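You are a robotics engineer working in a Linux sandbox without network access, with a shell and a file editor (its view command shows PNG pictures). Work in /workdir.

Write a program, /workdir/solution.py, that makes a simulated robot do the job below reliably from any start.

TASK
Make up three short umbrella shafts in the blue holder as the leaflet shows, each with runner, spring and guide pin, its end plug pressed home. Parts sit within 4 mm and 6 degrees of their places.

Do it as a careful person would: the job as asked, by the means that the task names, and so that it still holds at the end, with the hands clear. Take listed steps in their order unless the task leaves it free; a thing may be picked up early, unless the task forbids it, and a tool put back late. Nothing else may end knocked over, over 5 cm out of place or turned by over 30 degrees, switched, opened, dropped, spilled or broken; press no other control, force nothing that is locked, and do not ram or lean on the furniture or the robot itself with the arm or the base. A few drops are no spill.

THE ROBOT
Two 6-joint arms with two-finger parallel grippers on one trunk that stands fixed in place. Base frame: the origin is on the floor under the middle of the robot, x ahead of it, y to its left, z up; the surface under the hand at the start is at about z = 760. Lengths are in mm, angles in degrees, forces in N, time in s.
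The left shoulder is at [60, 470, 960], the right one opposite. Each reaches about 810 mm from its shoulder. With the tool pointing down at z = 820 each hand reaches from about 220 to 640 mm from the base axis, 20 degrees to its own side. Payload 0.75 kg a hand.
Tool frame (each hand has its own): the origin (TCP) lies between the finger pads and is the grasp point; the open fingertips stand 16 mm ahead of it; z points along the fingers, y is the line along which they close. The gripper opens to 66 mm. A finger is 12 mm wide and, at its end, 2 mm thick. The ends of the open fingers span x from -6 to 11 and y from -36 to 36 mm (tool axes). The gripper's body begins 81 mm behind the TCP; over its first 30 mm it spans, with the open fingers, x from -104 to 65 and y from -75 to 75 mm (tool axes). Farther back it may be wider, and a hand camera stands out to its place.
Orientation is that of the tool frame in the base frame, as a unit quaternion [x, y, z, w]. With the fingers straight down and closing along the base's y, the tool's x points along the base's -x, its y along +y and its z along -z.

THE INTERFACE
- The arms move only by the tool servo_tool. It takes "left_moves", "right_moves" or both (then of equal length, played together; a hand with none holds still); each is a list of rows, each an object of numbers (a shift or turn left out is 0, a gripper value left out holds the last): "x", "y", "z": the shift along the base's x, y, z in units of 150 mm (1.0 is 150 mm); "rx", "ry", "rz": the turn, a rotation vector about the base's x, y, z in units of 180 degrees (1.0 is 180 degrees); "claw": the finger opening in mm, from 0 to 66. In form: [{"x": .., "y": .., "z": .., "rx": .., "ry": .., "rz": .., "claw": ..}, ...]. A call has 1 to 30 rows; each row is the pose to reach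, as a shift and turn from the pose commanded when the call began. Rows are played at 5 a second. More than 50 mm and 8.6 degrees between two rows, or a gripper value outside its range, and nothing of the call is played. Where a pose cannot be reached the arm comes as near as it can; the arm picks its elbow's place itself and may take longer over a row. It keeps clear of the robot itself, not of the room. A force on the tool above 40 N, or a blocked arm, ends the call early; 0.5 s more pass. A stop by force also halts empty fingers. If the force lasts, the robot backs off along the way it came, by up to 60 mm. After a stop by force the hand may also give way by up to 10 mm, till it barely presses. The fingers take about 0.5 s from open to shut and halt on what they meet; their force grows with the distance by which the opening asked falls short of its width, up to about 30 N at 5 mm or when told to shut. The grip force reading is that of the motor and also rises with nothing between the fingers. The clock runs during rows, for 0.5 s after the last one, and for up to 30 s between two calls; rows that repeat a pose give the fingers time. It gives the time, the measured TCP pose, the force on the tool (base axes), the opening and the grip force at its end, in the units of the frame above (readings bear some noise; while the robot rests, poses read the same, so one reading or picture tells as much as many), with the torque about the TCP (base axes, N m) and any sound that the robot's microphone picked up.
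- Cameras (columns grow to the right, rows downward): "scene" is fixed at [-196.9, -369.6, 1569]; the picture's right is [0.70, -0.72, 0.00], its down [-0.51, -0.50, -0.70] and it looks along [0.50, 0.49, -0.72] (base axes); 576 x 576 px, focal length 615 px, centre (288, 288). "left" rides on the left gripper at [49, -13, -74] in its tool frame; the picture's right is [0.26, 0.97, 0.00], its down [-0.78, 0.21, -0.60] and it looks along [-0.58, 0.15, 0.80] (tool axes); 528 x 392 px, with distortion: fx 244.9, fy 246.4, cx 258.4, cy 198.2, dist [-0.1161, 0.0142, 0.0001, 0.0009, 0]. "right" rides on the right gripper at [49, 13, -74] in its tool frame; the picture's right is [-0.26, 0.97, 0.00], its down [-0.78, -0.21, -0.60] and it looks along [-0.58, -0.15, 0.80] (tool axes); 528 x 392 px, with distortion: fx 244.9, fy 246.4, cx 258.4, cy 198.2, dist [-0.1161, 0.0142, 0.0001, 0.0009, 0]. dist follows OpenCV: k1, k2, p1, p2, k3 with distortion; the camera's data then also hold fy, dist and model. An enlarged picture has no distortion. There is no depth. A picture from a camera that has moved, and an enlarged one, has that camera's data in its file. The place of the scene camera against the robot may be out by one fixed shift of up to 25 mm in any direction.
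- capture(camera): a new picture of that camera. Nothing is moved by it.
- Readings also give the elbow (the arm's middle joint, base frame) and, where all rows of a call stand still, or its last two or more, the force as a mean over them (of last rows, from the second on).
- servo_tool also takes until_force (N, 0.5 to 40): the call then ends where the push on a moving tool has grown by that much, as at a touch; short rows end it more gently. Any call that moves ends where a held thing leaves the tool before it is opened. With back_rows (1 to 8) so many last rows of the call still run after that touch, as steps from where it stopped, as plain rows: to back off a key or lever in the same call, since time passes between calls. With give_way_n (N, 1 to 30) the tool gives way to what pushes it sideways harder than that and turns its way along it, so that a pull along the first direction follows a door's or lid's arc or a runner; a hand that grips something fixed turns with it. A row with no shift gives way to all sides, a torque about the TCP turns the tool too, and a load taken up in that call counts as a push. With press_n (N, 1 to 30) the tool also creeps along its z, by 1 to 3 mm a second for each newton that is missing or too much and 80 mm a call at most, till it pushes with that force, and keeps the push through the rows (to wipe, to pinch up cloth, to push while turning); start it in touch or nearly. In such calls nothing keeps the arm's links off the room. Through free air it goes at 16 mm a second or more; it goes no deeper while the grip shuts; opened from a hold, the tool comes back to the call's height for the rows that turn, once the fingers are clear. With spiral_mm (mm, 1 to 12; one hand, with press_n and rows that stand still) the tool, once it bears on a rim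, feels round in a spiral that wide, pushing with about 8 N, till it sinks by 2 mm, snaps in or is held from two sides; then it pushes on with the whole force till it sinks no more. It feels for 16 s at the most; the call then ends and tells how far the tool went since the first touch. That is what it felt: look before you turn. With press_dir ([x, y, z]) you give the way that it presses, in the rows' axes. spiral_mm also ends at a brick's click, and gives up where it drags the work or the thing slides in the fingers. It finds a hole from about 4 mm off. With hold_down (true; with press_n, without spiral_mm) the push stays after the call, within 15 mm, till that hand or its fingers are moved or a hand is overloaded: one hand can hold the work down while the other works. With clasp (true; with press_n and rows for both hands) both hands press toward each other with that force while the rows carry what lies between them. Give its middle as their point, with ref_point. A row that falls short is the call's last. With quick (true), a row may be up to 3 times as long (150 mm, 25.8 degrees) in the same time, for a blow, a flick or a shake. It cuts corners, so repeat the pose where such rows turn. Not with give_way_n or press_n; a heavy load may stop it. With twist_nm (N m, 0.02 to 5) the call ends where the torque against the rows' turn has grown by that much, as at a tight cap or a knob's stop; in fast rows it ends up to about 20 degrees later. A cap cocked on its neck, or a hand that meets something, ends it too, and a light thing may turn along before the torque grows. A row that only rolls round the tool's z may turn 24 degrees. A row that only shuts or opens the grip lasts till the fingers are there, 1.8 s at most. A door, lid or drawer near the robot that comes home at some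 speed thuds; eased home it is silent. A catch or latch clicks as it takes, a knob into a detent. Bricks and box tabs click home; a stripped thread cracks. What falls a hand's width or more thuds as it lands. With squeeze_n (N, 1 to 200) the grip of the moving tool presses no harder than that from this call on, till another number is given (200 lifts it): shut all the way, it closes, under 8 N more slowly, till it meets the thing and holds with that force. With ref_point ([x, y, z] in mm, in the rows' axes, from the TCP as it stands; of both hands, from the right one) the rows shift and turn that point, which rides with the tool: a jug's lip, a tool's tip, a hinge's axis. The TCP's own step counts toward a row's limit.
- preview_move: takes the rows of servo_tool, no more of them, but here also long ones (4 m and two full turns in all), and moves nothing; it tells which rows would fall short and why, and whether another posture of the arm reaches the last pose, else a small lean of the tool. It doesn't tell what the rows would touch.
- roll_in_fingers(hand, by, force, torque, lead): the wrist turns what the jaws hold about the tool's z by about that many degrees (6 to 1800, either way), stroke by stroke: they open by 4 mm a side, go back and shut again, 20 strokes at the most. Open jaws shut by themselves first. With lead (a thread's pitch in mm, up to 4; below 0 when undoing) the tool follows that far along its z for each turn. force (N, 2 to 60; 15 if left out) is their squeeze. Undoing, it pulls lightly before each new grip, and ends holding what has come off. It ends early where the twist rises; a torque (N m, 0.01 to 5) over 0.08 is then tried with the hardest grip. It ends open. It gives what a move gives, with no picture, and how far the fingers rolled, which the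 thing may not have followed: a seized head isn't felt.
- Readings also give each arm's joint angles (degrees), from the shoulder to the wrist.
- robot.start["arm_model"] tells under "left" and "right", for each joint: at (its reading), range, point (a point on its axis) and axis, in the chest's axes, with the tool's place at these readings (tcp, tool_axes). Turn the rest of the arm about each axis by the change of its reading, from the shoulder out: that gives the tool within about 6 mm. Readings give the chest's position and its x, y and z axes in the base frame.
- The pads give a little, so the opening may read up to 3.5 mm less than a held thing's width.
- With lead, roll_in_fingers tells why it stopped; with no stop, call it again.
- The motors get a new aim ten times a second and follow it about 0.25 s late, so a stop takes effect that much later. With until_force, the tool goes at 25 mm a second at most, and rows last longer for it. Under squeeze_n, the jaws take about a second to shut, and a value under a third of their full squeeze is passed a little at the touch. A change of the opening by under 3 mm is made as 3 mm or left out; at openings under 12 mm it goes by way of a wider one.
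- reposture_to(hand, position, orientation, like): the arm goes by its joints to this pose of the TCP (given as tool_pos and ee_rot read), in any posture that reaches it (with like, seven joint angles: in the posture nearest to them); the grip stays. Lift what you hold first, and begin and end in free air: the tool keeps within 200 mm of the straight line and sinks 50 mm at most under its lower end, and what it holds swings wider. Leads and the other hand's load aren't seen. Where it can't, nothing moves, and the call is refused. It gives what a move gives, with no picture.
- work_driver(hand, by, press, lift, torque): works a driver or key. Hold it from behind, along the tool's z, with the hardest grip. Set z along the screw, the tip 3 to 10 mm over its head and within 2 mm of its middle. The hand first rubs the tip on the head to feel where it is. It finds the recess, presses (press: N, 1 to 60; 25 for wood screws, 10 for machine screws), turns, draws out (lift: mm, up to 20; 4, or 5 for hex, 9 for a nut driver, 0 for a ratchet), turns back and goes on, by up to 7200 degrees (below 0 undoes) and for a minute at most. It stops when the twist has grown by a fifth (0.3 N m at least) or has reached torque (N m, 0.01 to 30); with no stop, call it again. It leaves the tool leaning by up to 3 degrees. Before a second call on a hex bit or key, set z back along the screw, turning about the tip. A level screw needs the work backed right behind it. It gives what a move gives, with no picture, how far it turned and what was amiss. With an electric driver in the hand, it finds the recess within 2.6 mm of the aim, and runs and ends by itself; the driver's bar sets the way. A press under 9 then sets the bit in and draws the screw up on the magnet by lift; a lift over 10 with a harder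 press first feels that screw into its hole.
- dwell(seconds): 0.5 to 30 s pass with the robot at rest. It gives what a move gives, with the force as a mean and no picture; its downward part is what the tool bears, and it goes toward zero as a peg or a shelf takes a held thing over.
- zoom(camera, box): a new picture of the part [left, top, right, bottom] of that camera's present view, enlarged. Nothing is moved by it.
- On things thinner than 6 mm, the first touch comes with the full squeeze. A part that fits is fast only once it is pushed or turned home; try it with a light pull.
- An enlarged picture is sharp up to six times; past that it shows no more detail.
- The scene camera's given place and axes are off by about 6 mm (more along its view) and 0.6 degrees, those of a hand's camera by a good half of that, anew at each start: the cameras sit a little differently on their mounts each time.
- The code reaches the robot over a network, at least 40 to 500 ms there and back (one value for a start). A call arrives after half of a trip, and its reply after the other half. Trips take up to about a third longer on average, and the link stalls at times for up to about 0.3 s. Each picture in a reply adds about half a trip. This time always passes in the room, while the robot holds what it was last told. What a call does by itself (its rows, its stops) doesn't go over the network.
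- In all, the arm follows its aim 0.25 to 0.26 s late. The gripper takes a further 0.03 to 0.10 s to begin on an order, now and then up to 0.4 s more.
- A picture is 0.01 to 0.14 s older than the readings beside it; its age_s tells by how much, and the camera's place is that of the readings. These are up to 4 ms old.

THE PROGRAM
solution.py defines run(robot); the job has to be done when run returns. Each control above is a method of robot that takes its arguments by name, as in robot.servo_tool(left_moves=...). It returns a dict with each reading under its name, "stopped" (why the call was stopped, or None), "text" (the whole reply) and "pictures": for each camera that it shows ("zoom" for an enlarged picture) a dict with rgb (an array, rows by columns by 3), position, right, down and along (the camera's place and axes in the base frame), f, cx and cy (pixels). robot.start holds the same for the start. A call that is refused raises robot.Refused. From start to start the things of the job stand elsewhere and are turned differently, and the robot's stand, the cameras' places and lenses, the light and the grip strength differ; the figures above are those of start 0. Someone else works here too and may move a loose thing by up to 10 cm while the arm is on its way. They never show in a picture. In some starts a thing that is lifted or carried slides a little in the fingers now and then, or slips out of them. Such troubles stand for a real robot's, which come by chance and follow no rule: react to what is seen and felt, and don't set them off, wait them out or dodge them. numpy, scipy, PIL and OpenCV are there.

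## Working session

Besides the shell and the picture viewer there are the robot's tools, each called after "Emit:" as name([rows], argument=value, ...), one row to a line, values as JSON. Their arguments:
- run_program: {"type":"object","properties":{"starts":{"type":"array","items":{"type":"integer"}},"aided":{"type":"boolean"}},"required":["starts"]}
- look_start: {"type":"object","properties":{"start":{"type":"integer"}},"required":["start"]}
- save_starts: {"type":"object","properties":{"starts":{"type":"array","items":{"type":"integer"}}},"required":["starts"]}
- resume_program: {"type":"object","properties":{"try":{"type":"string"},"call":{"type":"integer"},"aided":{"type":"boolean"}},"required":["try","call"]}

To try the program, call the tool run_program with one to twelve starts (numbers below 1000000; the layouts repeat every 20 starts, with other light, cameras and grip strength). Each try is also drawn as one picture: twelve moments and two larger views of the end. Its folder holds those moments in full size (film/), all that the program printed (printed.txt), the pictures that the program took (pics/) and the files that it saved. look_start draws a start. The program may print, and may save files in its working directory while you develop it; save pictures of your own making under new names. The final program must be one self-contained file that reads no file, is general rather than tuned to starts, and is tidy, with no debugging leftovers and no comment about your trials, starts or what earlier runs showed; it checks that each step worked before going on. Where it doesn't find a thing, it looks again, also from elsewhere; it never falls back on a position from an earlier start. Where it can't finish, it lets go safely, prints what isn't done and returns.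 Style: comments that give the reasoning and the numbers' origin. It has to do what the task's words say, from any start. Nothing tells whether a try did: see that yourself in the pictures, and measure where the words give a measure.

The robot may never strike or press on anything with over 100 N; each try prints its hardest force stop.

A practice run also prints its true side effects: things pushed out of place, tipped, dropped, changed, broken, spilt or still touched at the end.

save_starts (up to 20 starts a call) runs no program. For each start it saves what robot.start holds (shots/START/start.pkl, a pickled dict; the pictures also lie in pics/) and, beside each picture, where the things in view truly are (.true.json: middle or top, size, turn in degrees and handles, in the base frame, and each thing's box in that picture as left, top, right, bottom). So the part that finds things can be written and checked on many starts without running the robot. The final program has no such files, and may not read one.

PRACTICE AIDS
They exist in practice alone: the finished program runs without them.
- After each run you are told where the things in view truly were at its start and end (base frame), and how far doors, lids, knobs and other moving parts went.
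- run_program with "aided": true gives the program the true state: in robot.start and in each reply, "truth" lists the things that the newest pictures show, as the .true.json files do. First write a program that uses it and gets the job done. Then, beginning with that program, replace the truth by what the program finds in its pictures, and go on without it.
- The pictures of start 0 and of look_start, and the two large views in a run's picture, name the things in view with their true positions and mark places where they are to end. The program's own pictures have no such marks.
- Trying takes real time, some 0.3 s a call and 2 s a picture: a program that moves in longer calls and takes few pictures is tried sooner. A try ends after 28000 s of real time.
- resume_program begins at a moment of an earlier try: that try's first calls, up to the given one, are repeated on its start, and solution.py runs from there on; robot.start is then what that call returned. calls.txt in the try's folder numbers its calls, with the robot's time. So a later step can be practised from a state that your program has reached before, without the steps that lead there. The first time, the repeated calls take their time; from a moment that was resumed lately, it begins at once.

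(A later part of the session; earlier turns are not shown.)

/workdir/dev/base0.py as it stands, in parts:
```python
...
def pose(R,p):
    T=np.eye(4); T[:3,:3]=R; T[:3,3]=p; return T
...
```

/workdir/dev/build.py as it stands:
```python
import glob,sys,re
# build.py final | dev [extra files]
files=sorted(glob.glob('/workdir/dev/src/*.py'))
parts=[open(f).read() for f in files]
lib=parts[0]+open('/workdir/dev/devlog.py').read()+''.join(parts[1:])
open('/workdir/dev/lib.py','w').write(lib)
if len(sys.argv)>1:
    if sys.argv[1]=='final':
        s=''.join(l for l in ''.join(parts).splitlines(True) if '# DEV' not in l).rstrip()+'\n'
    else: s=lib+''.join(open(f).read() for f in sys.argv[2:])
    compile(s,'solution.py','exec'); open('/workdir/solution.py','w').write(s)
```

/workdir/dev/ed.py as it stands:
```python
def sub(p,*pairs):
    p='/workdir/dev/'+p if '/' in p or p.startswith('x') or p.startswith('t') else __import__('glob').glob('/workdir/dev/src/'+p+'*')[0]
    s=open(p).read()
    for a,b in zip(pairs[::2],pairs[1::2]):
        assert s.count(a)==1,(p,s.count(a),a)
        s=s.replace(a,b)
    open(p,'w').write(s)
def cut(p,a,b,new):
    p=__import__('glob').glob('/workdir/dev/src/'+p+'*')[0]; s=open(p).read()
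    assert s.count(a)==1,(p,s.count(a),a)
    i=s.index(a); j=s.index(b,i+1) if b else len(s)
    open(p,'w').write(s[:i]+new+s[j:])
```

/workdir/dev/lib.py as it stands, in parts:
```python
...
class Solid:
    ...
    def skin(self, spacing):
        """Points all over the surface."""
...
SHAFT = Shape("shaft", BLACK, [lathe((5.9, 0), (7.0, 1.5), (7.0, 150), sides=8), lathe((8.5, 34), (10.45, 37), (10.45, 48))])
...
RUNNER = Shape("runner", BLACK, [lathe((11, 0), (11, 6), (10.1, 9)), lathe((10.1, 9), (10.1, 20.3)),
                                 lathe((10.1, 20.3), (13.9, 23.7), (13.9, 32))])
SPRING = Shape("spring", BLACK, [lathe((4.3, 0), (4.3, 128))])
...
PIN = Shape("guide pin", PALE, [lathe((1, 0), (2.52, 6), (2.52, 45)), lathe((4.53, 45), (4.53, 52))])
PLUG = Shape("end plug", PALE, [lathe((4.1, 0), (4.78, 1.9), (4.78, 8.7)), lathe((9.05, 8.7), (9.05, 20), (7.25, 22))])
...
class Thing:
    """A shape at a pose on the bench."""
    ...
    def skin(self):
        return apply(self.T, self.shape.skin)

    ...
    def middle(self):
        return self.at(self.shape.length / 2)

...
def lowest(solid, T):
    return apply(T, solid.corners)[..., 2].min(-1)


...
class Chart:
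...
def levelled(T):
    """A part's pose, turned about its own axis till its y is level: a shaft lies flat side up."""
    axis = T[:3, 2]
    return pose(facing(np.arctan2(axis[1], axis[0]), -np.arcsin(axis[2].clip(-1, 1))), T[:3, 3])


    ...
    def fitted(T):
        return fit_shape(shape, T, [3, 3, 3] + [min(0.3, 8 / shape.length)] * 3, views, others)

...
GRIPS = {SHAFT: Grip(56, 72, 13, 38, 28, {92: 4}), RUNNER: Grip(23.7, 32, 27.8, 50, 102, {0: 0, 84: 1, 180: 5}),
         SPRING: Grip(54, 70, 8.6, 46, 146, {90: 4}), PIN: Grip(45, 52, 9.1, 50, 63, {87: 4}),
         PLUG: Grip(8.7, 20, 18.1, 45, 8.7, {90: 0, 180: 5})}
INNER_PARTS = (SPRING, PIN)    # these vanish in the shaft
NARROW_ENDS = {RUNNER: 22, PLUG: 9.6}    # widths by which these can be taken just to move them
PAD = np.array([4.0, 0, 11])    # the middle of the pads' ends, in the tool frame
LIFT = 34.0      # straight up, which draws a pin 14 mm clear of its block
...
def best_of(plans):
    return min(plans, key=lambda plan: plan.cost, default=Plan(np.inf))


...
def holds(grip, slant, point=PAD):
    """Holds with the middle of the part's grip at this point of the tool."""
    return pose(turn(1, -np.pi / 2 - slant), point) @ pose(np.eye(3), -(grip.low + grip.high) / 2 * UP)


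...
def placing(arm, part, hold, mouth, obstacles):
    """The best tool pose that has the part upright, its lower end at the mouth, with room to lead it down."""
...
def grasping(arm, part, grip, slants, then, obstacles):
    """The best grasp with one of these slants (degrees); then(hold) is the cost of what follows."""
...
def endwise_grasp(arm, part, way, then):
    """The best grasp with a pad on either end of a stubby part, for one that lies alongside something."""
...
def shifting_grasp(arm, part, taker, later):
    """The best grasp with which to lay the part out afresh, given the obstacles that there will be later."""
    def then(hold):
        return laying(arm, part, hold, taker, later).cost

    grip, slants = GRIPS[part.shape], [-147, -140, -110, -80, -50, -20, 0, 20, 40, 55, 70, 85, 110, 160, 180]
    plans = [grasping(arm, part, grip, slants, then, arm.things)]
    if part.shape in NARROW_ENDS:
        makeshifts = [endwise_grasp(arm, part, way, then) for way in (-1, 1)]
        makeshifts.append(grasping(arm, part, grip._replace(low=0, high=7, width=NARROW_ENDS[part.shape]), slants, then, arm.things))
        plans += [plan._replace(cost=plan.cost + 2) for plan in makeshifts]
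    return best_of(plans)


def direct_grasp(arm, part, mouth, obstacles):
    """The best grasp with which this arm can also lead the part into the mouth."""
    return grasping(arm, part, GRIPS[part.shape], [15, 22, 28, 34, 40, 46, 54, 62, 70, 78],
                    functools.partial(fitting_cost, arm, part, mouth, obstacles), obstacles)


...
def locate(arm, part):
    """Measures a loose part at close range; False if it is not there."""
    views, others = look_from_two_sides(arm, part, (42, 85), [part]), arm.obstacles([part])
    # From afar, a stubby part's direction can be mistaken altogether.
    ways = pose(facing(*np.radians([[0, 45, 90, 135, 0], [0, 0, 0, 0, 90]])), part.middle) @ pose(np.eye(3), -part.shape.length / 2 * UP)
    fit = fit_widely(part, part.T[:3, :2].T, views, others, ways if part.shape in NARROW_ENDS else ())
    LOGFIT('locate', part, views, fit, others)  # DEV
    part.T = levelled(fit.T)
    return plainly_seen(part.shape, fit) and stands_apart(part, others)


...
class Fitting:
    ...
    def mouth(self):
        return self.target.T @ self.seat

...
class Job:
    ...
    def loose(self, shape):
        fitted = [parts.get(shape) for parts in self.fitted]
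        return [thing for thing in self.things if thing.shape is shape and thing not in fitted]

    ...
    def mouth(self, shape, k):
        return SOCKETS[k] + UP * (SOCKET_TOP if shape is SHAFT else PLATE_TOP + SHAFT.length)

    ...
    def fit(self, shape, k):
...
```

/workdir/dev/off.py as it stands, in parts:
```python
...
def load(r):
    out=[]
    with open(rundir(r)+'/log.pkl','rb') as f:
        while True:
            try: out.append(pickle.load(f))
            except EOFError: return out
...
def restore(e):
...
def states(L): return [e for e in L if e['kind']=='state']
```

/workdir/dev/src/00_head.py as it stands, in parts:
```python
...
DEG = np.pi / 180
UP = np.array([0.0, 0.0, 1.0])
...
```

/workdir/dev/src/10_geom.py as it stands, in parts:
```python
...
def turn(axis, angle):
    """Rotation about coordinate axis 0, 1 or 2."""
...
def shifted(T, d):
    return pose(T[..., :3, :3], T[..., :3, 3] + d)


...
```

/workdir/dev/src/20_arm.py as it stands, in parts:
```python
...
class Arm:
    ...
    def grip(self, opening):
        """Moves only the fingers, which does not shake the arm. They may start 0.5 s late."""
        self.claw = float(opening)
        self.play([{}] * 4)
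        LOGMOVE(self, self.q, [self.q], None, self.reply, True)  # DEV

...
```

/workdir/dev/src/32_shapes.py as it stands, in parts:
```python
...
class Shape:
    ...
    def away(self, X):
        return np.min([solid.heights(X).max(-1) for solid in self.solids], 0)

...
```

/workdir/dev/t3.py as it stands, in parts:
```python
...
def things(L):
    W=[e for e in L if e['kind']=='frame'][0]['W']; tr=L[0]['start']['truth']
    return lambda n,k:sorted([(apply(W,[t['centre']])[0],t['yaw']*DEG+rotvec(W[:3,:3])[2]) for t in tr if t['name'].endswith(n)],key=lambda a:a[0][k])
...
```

Emit:
run_program(starts=[37,40,43,44], aided=true)

```text
start 37: the program ran to its end; ended at 1748 s after 362 calls; force stops 0; side effects: none; picture: runs/022_start37/film.png
truly, at the start (base frame, mm): short shaft middle [269.0, 231.0, 780.0], turned 12.0 degrees; wide runner middle [337.0, 90.0, 776.0], turned -90.0 degrees; short spring middle [281.0, -184.0, 780.0], turned 0.0 degrees; white guide pin middle [418.0, -134.0, 790.0], turned -83.0 degrees; short shaft middle [305.0, 239.0, 780.0], turned 12.0 degrees; wide runner middle [337.0, -5.0, 776.0], turned -93.0 degrees; short spring middle [318.0, -184.0, 780.0], turned 0.0 degrees; white guide pin middle [423.0, -179.0, 790.0], turned -83.0 degrees; short shaft middle [341.0, 246.0, 780.0], turned 12.0 degrees; wide runner middle [369.0, -79.0, 776.0], turned -30.0 degrees; short spring middle [355.0, -184.0, 780.0], turned 0.0 degrees; white guide pin middle [429.0, -224.0, 790.0], turned -83.0 degrees; grey end plug middle [317.0, 110.0, 769.0], turned -168.0 degrees; grey end plug middle [279.0, 67.0, 778.0], turned -100.0 degrees; grey end plug middle [341.0, 44.0, 769.0], turned -87.0 degrees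; wooden guide block middle [424.0, -179.0, 772.0], turned -83.0 degrees
truly, at the end (base frame, mm): short shaft middle [412.0, -40.0, 843.0], turned 21.0 degrees; wide runner middle [337.0, 90.0, 776.0], turned -90.0 degrees; short spring middle [281.0, -184.0, 780.0], turned 0.0 degrees; white guide pin middle [418.0, -134.0, 790.0], turned -83.0 degrees; short shaft middle [480.0, 14.0, 769.0], turned 167.0 degrees; wide runner middle [337.0, -5.0, 776.0], turned -93.0 degrees; short spring middle [318.0, -184.0, 780.0], turned 0.0 degrees; white guide pin middle [423.0, -179.0, 790.0], turned -83.0 degrees; short shaft middle [412.0, 30.0, 843.0], turned 27.0 degrees; wide runner middle [369.0, -79.0, 776.0], turned -30.0 degrees; short spring middle [355.0, -184.0, 780.0], turned 0.0 degrees; white guide pin middle [429.0, -224.0, 790.0], turned -83.0 degrees; grey end plug middle [317.0, 110.0, 769.0], turned -168.0 degrees; grey end plug middle [279.0, 67.0, 778.0], turned -100.0 degrees; grey end plug middle [341.0, 44.0, 769.0], turned -87.0 degrees; leaflet middle [493.0, 370.0, 893.0], turned -90.0 degrees
Trying again: no good hold of the end plug was found.
Trying again: the shaft fell beside its place.
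Trying again: no good hold of the shaft was found.
Trying again: no good hold of the shaft was found.
Trying again: no good hold of the shaft was found.
Trying again: no good hold of the shaft was found.
Trying again: no good hold of the shaft was found.
Trying again: no good hold of the shaft was found.
Trying again: no good hold of the shaft was found.
Stopped: no good hold of the shaft was found.
Not done: shaft 3, runner 1, runner 2, runner 3, spring 1, spring 2, spring 3, guide pin 1, guide pin 2, guide pin 3, end plug 1, end plug 2, end plug 3.

start 40: the program ran to its end; ended at 2592 s after 692 calls; force stops 0; side effects: none; picture: runs/022_start40/film.png
truly, at the start (base frame, mm): short shaft middle [266.0, 257.0, 780.0], turned -4.0 degrees; wide runner middle [348.0, 98.0, 776.0], turned 176.0 degrees; short spring middle [283.0, -237.0, 780.0], turned 5.0 degrees; white guide pin middle [411.0, -139.0, 790.0], turned -84.0 degrees; short shaft middle [303.0, 254.0, 780.0], turned -4.0 degrees; wide runner middle [349.0, 17.0, 776.0], turned 81.0 degrees; short spring middle [320.0, -233.0, 780.0], turned 5.0 degrees; white guide pin middle [416.0, -183.0, 790.0], turned -84.0 degrees; short shaft middle [340.0, 252.0, 780.0], turned -4.0 degrees; wide runner middle [334.0, -77.0, 776.0], turned -177.0 degrees; short spring middle [357.0, -230.0, 780.0], turned 5.0 degrees; white guide pin middle [420.0, -228.0, 790.0], turned -84.0 degrees; grey end plug middle [264.0, 119.0, 769.0], turned 133.0 degrees; grey end plug middle [308.0, 3.0, 769.0], turned -171.0 degrees; grey end plug middle [282.0, -138.0, 769.0], turned -179.0 degrees; wooden plug block middle [272.0, 30.0, 768.0], turned -90.0 degrees
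truly, at the end (base frame, mm): short shaft middle [412.0, 30.0, 843.0], turned 24.0 degrees; wide runner middle [413.0, 30.0, 832.0], turned 160.0 degrees; white guide pin middle [411.0, -139.0, 790.0], turned -84.0 degrees; short shaft middle [412.0, -40.0, 843.0], turned 22.0 degrees; wide runner middle [412.0, 100.0, 832.0], turned 91.0 degrees; short spring middle [370.0, -169.0, 764.0], turned -155.0 degrees; white guide pin middle [417.0, -183.0, 790.0], turned -84.0 degrees; short shaft middle [412.0, 100.0, 843.0], turned 40.0 degrees; wide runner middle [412.0, -41.0, 832.0], turned 5.0 degrees; short spring middle [412.0, 31.0, 836.0], turned 24.0 degrees; white guide pin middle [421.0, -228.0, 790.0], turned -84.0 degrees; grey end plug middle [264.0, 119.0, 769.0], turned 133.0 degrees; grey end plug middle [308.0, 3.0, 769.0], turned -171.0 degrees; grey end plug middle [282.0, -138.0, 769.0], turned -179.0 degrees; leaflet middle [493.0, 364.0, 893.0], turned -96.0 degrees; wooden shaft rest middle [304.0, 255.0, 771.0], turned -94.0 degrees
Trying again: the shaft fell beside its place.
Trying again: no good hold of the shaft was found.
SOUND 331 heard: thud
Trying again: the runner fell beside its place.
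SOUND 445 heard: thud
Trying again: the spring fell beside its place.
SOUND 535 heard: thud
Trying again: no good hold of the spring was found.
Trying again: no good hold of the spring was found.
Trying again: no good hold of the spring was found.
Trying again: no good hold of the spring was found.
Trying again: no good hold of the spring was found.
Trying again: no good hold of the spring was found.
Trying again: no good hold of the spring was found.
Stopped: no good hold of the spring was found.
Not done: spring 3, guide pin 1, guide pin 2, guide pin 3, end plug 1, end plug 2, end plug 3.

start 43: the program ran to its end; ended at 2454 s after 747 calls; force stops 0; side effects: none; picture: runs/022_start43/film.png
truly, at the start (base frame, mm): short shaft middle [266.0, 180.0, 780.0], turned 3.0 degrees; wide runner middle [345.0, 45.0, 776.0], turned -98.0 degrees; short spring middle [286.0, -328.0, 780.0], turned 8.0 degrees; white guide pin middle [444.0, -262.0, 790.0], turned -95.0 degrees; short shaft middle [303.0, 183.0, 780.0], turned 3.0 degrees; wide runner middle [349.0, -69.0, 776.0], turned -100.0 degrees; short spring middle [322.0, -323.0, 780.0], turned 8.0 degrees; white guide pin middle [439.0, -306.0, 790.0], turned -95.0 degrees; short shaft middle [340.0, 185.0, 780.0], turned 3.0 degrees; wide runner middle [402.0, -211.0, 776.0], turned -90.0 degrees; short spring middle [359.0, -318.0, 780.0], turned 8.0 degrees; white guide pin middle [435.0, -351.0, 790.0], turned -95.0 degrees; grey end plug middle [258.0, 37.0, 769.0], turned 146.0 degrees; grey end plug middle [269.0, -67.0, 778.0], turned -80.0 degrees; grey end plug middle [334.0, -167.0, 769.0], turned 167.0 degrees; wooden spring rest middle [322.0, -323.0, 771.0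], turned -82.0 degrees
truly, at the end (base frame, mm): short shaft middle [412.0, -140.0, 843.0], turned -17.0 degrees; wide runner middle [412.0, 0.0, 832.0], turned -150.0 degrees; short spring middle [374.0, -262.0, 764.0], turned 41.0 degrees; white guide pin middle [444.0, -262.0, 790.0], turned -95.0 degrees; short shaft middle [412.0, -70.0, 843.0], turned 103.0 degrees; wide runner middle [412.0, -140.0, 832.0], turned 40.0 degrees; white guide pin middle [439.0, -306.0, 790.0], turned -95.0 degrees; short shaft middle [412.0, 0.0, 843.0], turned 23.0 degrees; wide runner middle [412.0, -71.0, 832.0], turned -73.0 degrees; short spring middle [411.0, -140.0, 836.0], turned 122.0 degrees; white guide pin middle [435.0, -351.0, 790.0], turned -95.0 degrees; grey end plug middle [258.0, 37.0, 769.0], turned 146.0 degrees; grey end plug middle [269.0, -67.0, 778.0], turned -80.0 degrees; grey end plug middle [273.0, -193.0, 769.0], turned 2.0 degrees; leaflet middle [493.0, 285.0, 893.0], turned -90.0 degrees; wooden guide block middle [440.0, -307.0, 772.0], turned -95.0 degrees
Trying again: the shaft fell beside its place.
Trying again: the runner fell beside its place.
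SOUND 531 heard: thud
SOUND 550 heard: thud
Trying again: the spring fell beside its place.
Trying again: no good hold of the spring was found.
Trying again: no good hold of the spring was found.
Trying again: no good hold of the spring was found.
Trying again: no good hold of the spring was found.
Trying again: no good hold of the spring was found.
Trying again: no good hold of the spring was found.
Stopped: no good hold of the spring was found.
Not done: spring 3, guide pin 1, guide pin 2, guide pin 3, end plug 1, end plug 2, end plug 3.

start 44: the program ran to its end; ended at 1023 s after 305 calls; force stops 0; side effects: ps tube1 is still touched; picture: runs/022_start44/film.png
truly, at the start (base frame, mm): short shaft middle [322.0, 335.0, 780.0], turned -1.0 degrees; wide runner middle [317.0, 199.0, 776.0], turned 86.0 degrees; short spring middle [327.0, -117.0, 780.0], turned -5.0 degrees; white guide pin middle [459.0, -65.0, 790.0], turned -82.0 degrees; short shaft middle [359.0, 335.0, 780.0], turned -1.0 degrees; wide runner middle [393.0, 127.0, 776.0], turned -104.0 degrees; short spring middle [364.0, -120.0, 780.0], turned -5.0 degrees; white guide pin middle [465.0, -109.0, 790.0], turned -82.0 degrees; short shaft middle [396.0, 334.0, 780.0], turned -1.0 degrees; wide runner middle [406.0, 7.0, 776.0], turned 59.0 degrees; short spring middle [401.0, -123.0, 780.0], turned -5.0 degrees; white guide pin middle [472.0, -154.0, 790.0], turned -82.0 degrees; grey end plug middle [396.0, 217.0, 769.0], turned -46.0 degrees; grey end plug middle [337.0, 88.0, 778.0], turned -86.0 degrees; grey end plug middle [318.0, -22.0, 769.0], turned -131.0 degrees; leaflet middle [537.0, 430.0, 893.0], turned -93.0 degrees
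truly, at the end (base frame, mm): short shaft middle [462.0, 10.0, 843.0], turned 27.0 degrees; wide runner middle [317.0, 199.0, 776.0], turned 86.0 degrees; short spring middle [327.0, -117.0, 780.0], turned -5.0 degrees; white guide pin middle [459.0, -65.0, 790.0], turned -82.0 degrees; short shaft middle [534.0, 137.0, 799.0], turned -165.0 degrees; wide runner middle [393.0, 127.0, 776.0], turned -104.0 degrees; short spring middle [364.0, -120.0, 780.0], turned -5.0 degrees; white guide pin middle [465.0, -109.0, 790.0], turned -82.0 degrees; short shaft middle [462.0, 80.0, 843.0], turned 31.0 degrees; wide runner middle [406.0, 7.0, 776.0], turned 59.0 degrees; short spring middle [401.0, -123.0, 780.0], turned -5.0 degrees; white guide pin middle [472.0, -154.0, 790.0], turned -82.0 degrees; grey end plug middle [388.0, 205.0, 769.0], turned 145.0 degrees; grey end plug middle [337.0, 88.0, 778.0], turned -86.0 degrees; grey end plug middle [318.0, -22.0, 769.0], turned -131.0 degrees; wooden plug block middle [337.0, 88.0, 768.0], turned -86.0 degrees
Trying again: the shaft fell beside its place.
Trying again: no good hold of the shaft was found.
Trying again: no free way for the left arm.
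Trying again: no free way for the left arm.
Trying again: no place to set the shaft down.
Trying again: no place to set the shaft down.
Trying again: no free way for the left arm.
Trying again: no place to set the shaft down.
Stopped: no place to set the shaft down.
Trying again: no place to set the shaft down.
Trying again: no place to set the shaft down.
Trying again: no place to set the shaft down.
Trying again: no place to set the shaft down.
Trying again: no place to set the shaft down.
Trying again: no place to set the shaft down.
Trying again: no place to set the shaft down.
Not done: shaft 3, runner 1, runner 2, runner 3, spring 1, spring 2, spring 3, guide pin 1, guide pin 2, guide pin 3, end plug 1, end plug 2, end plug 3.
```

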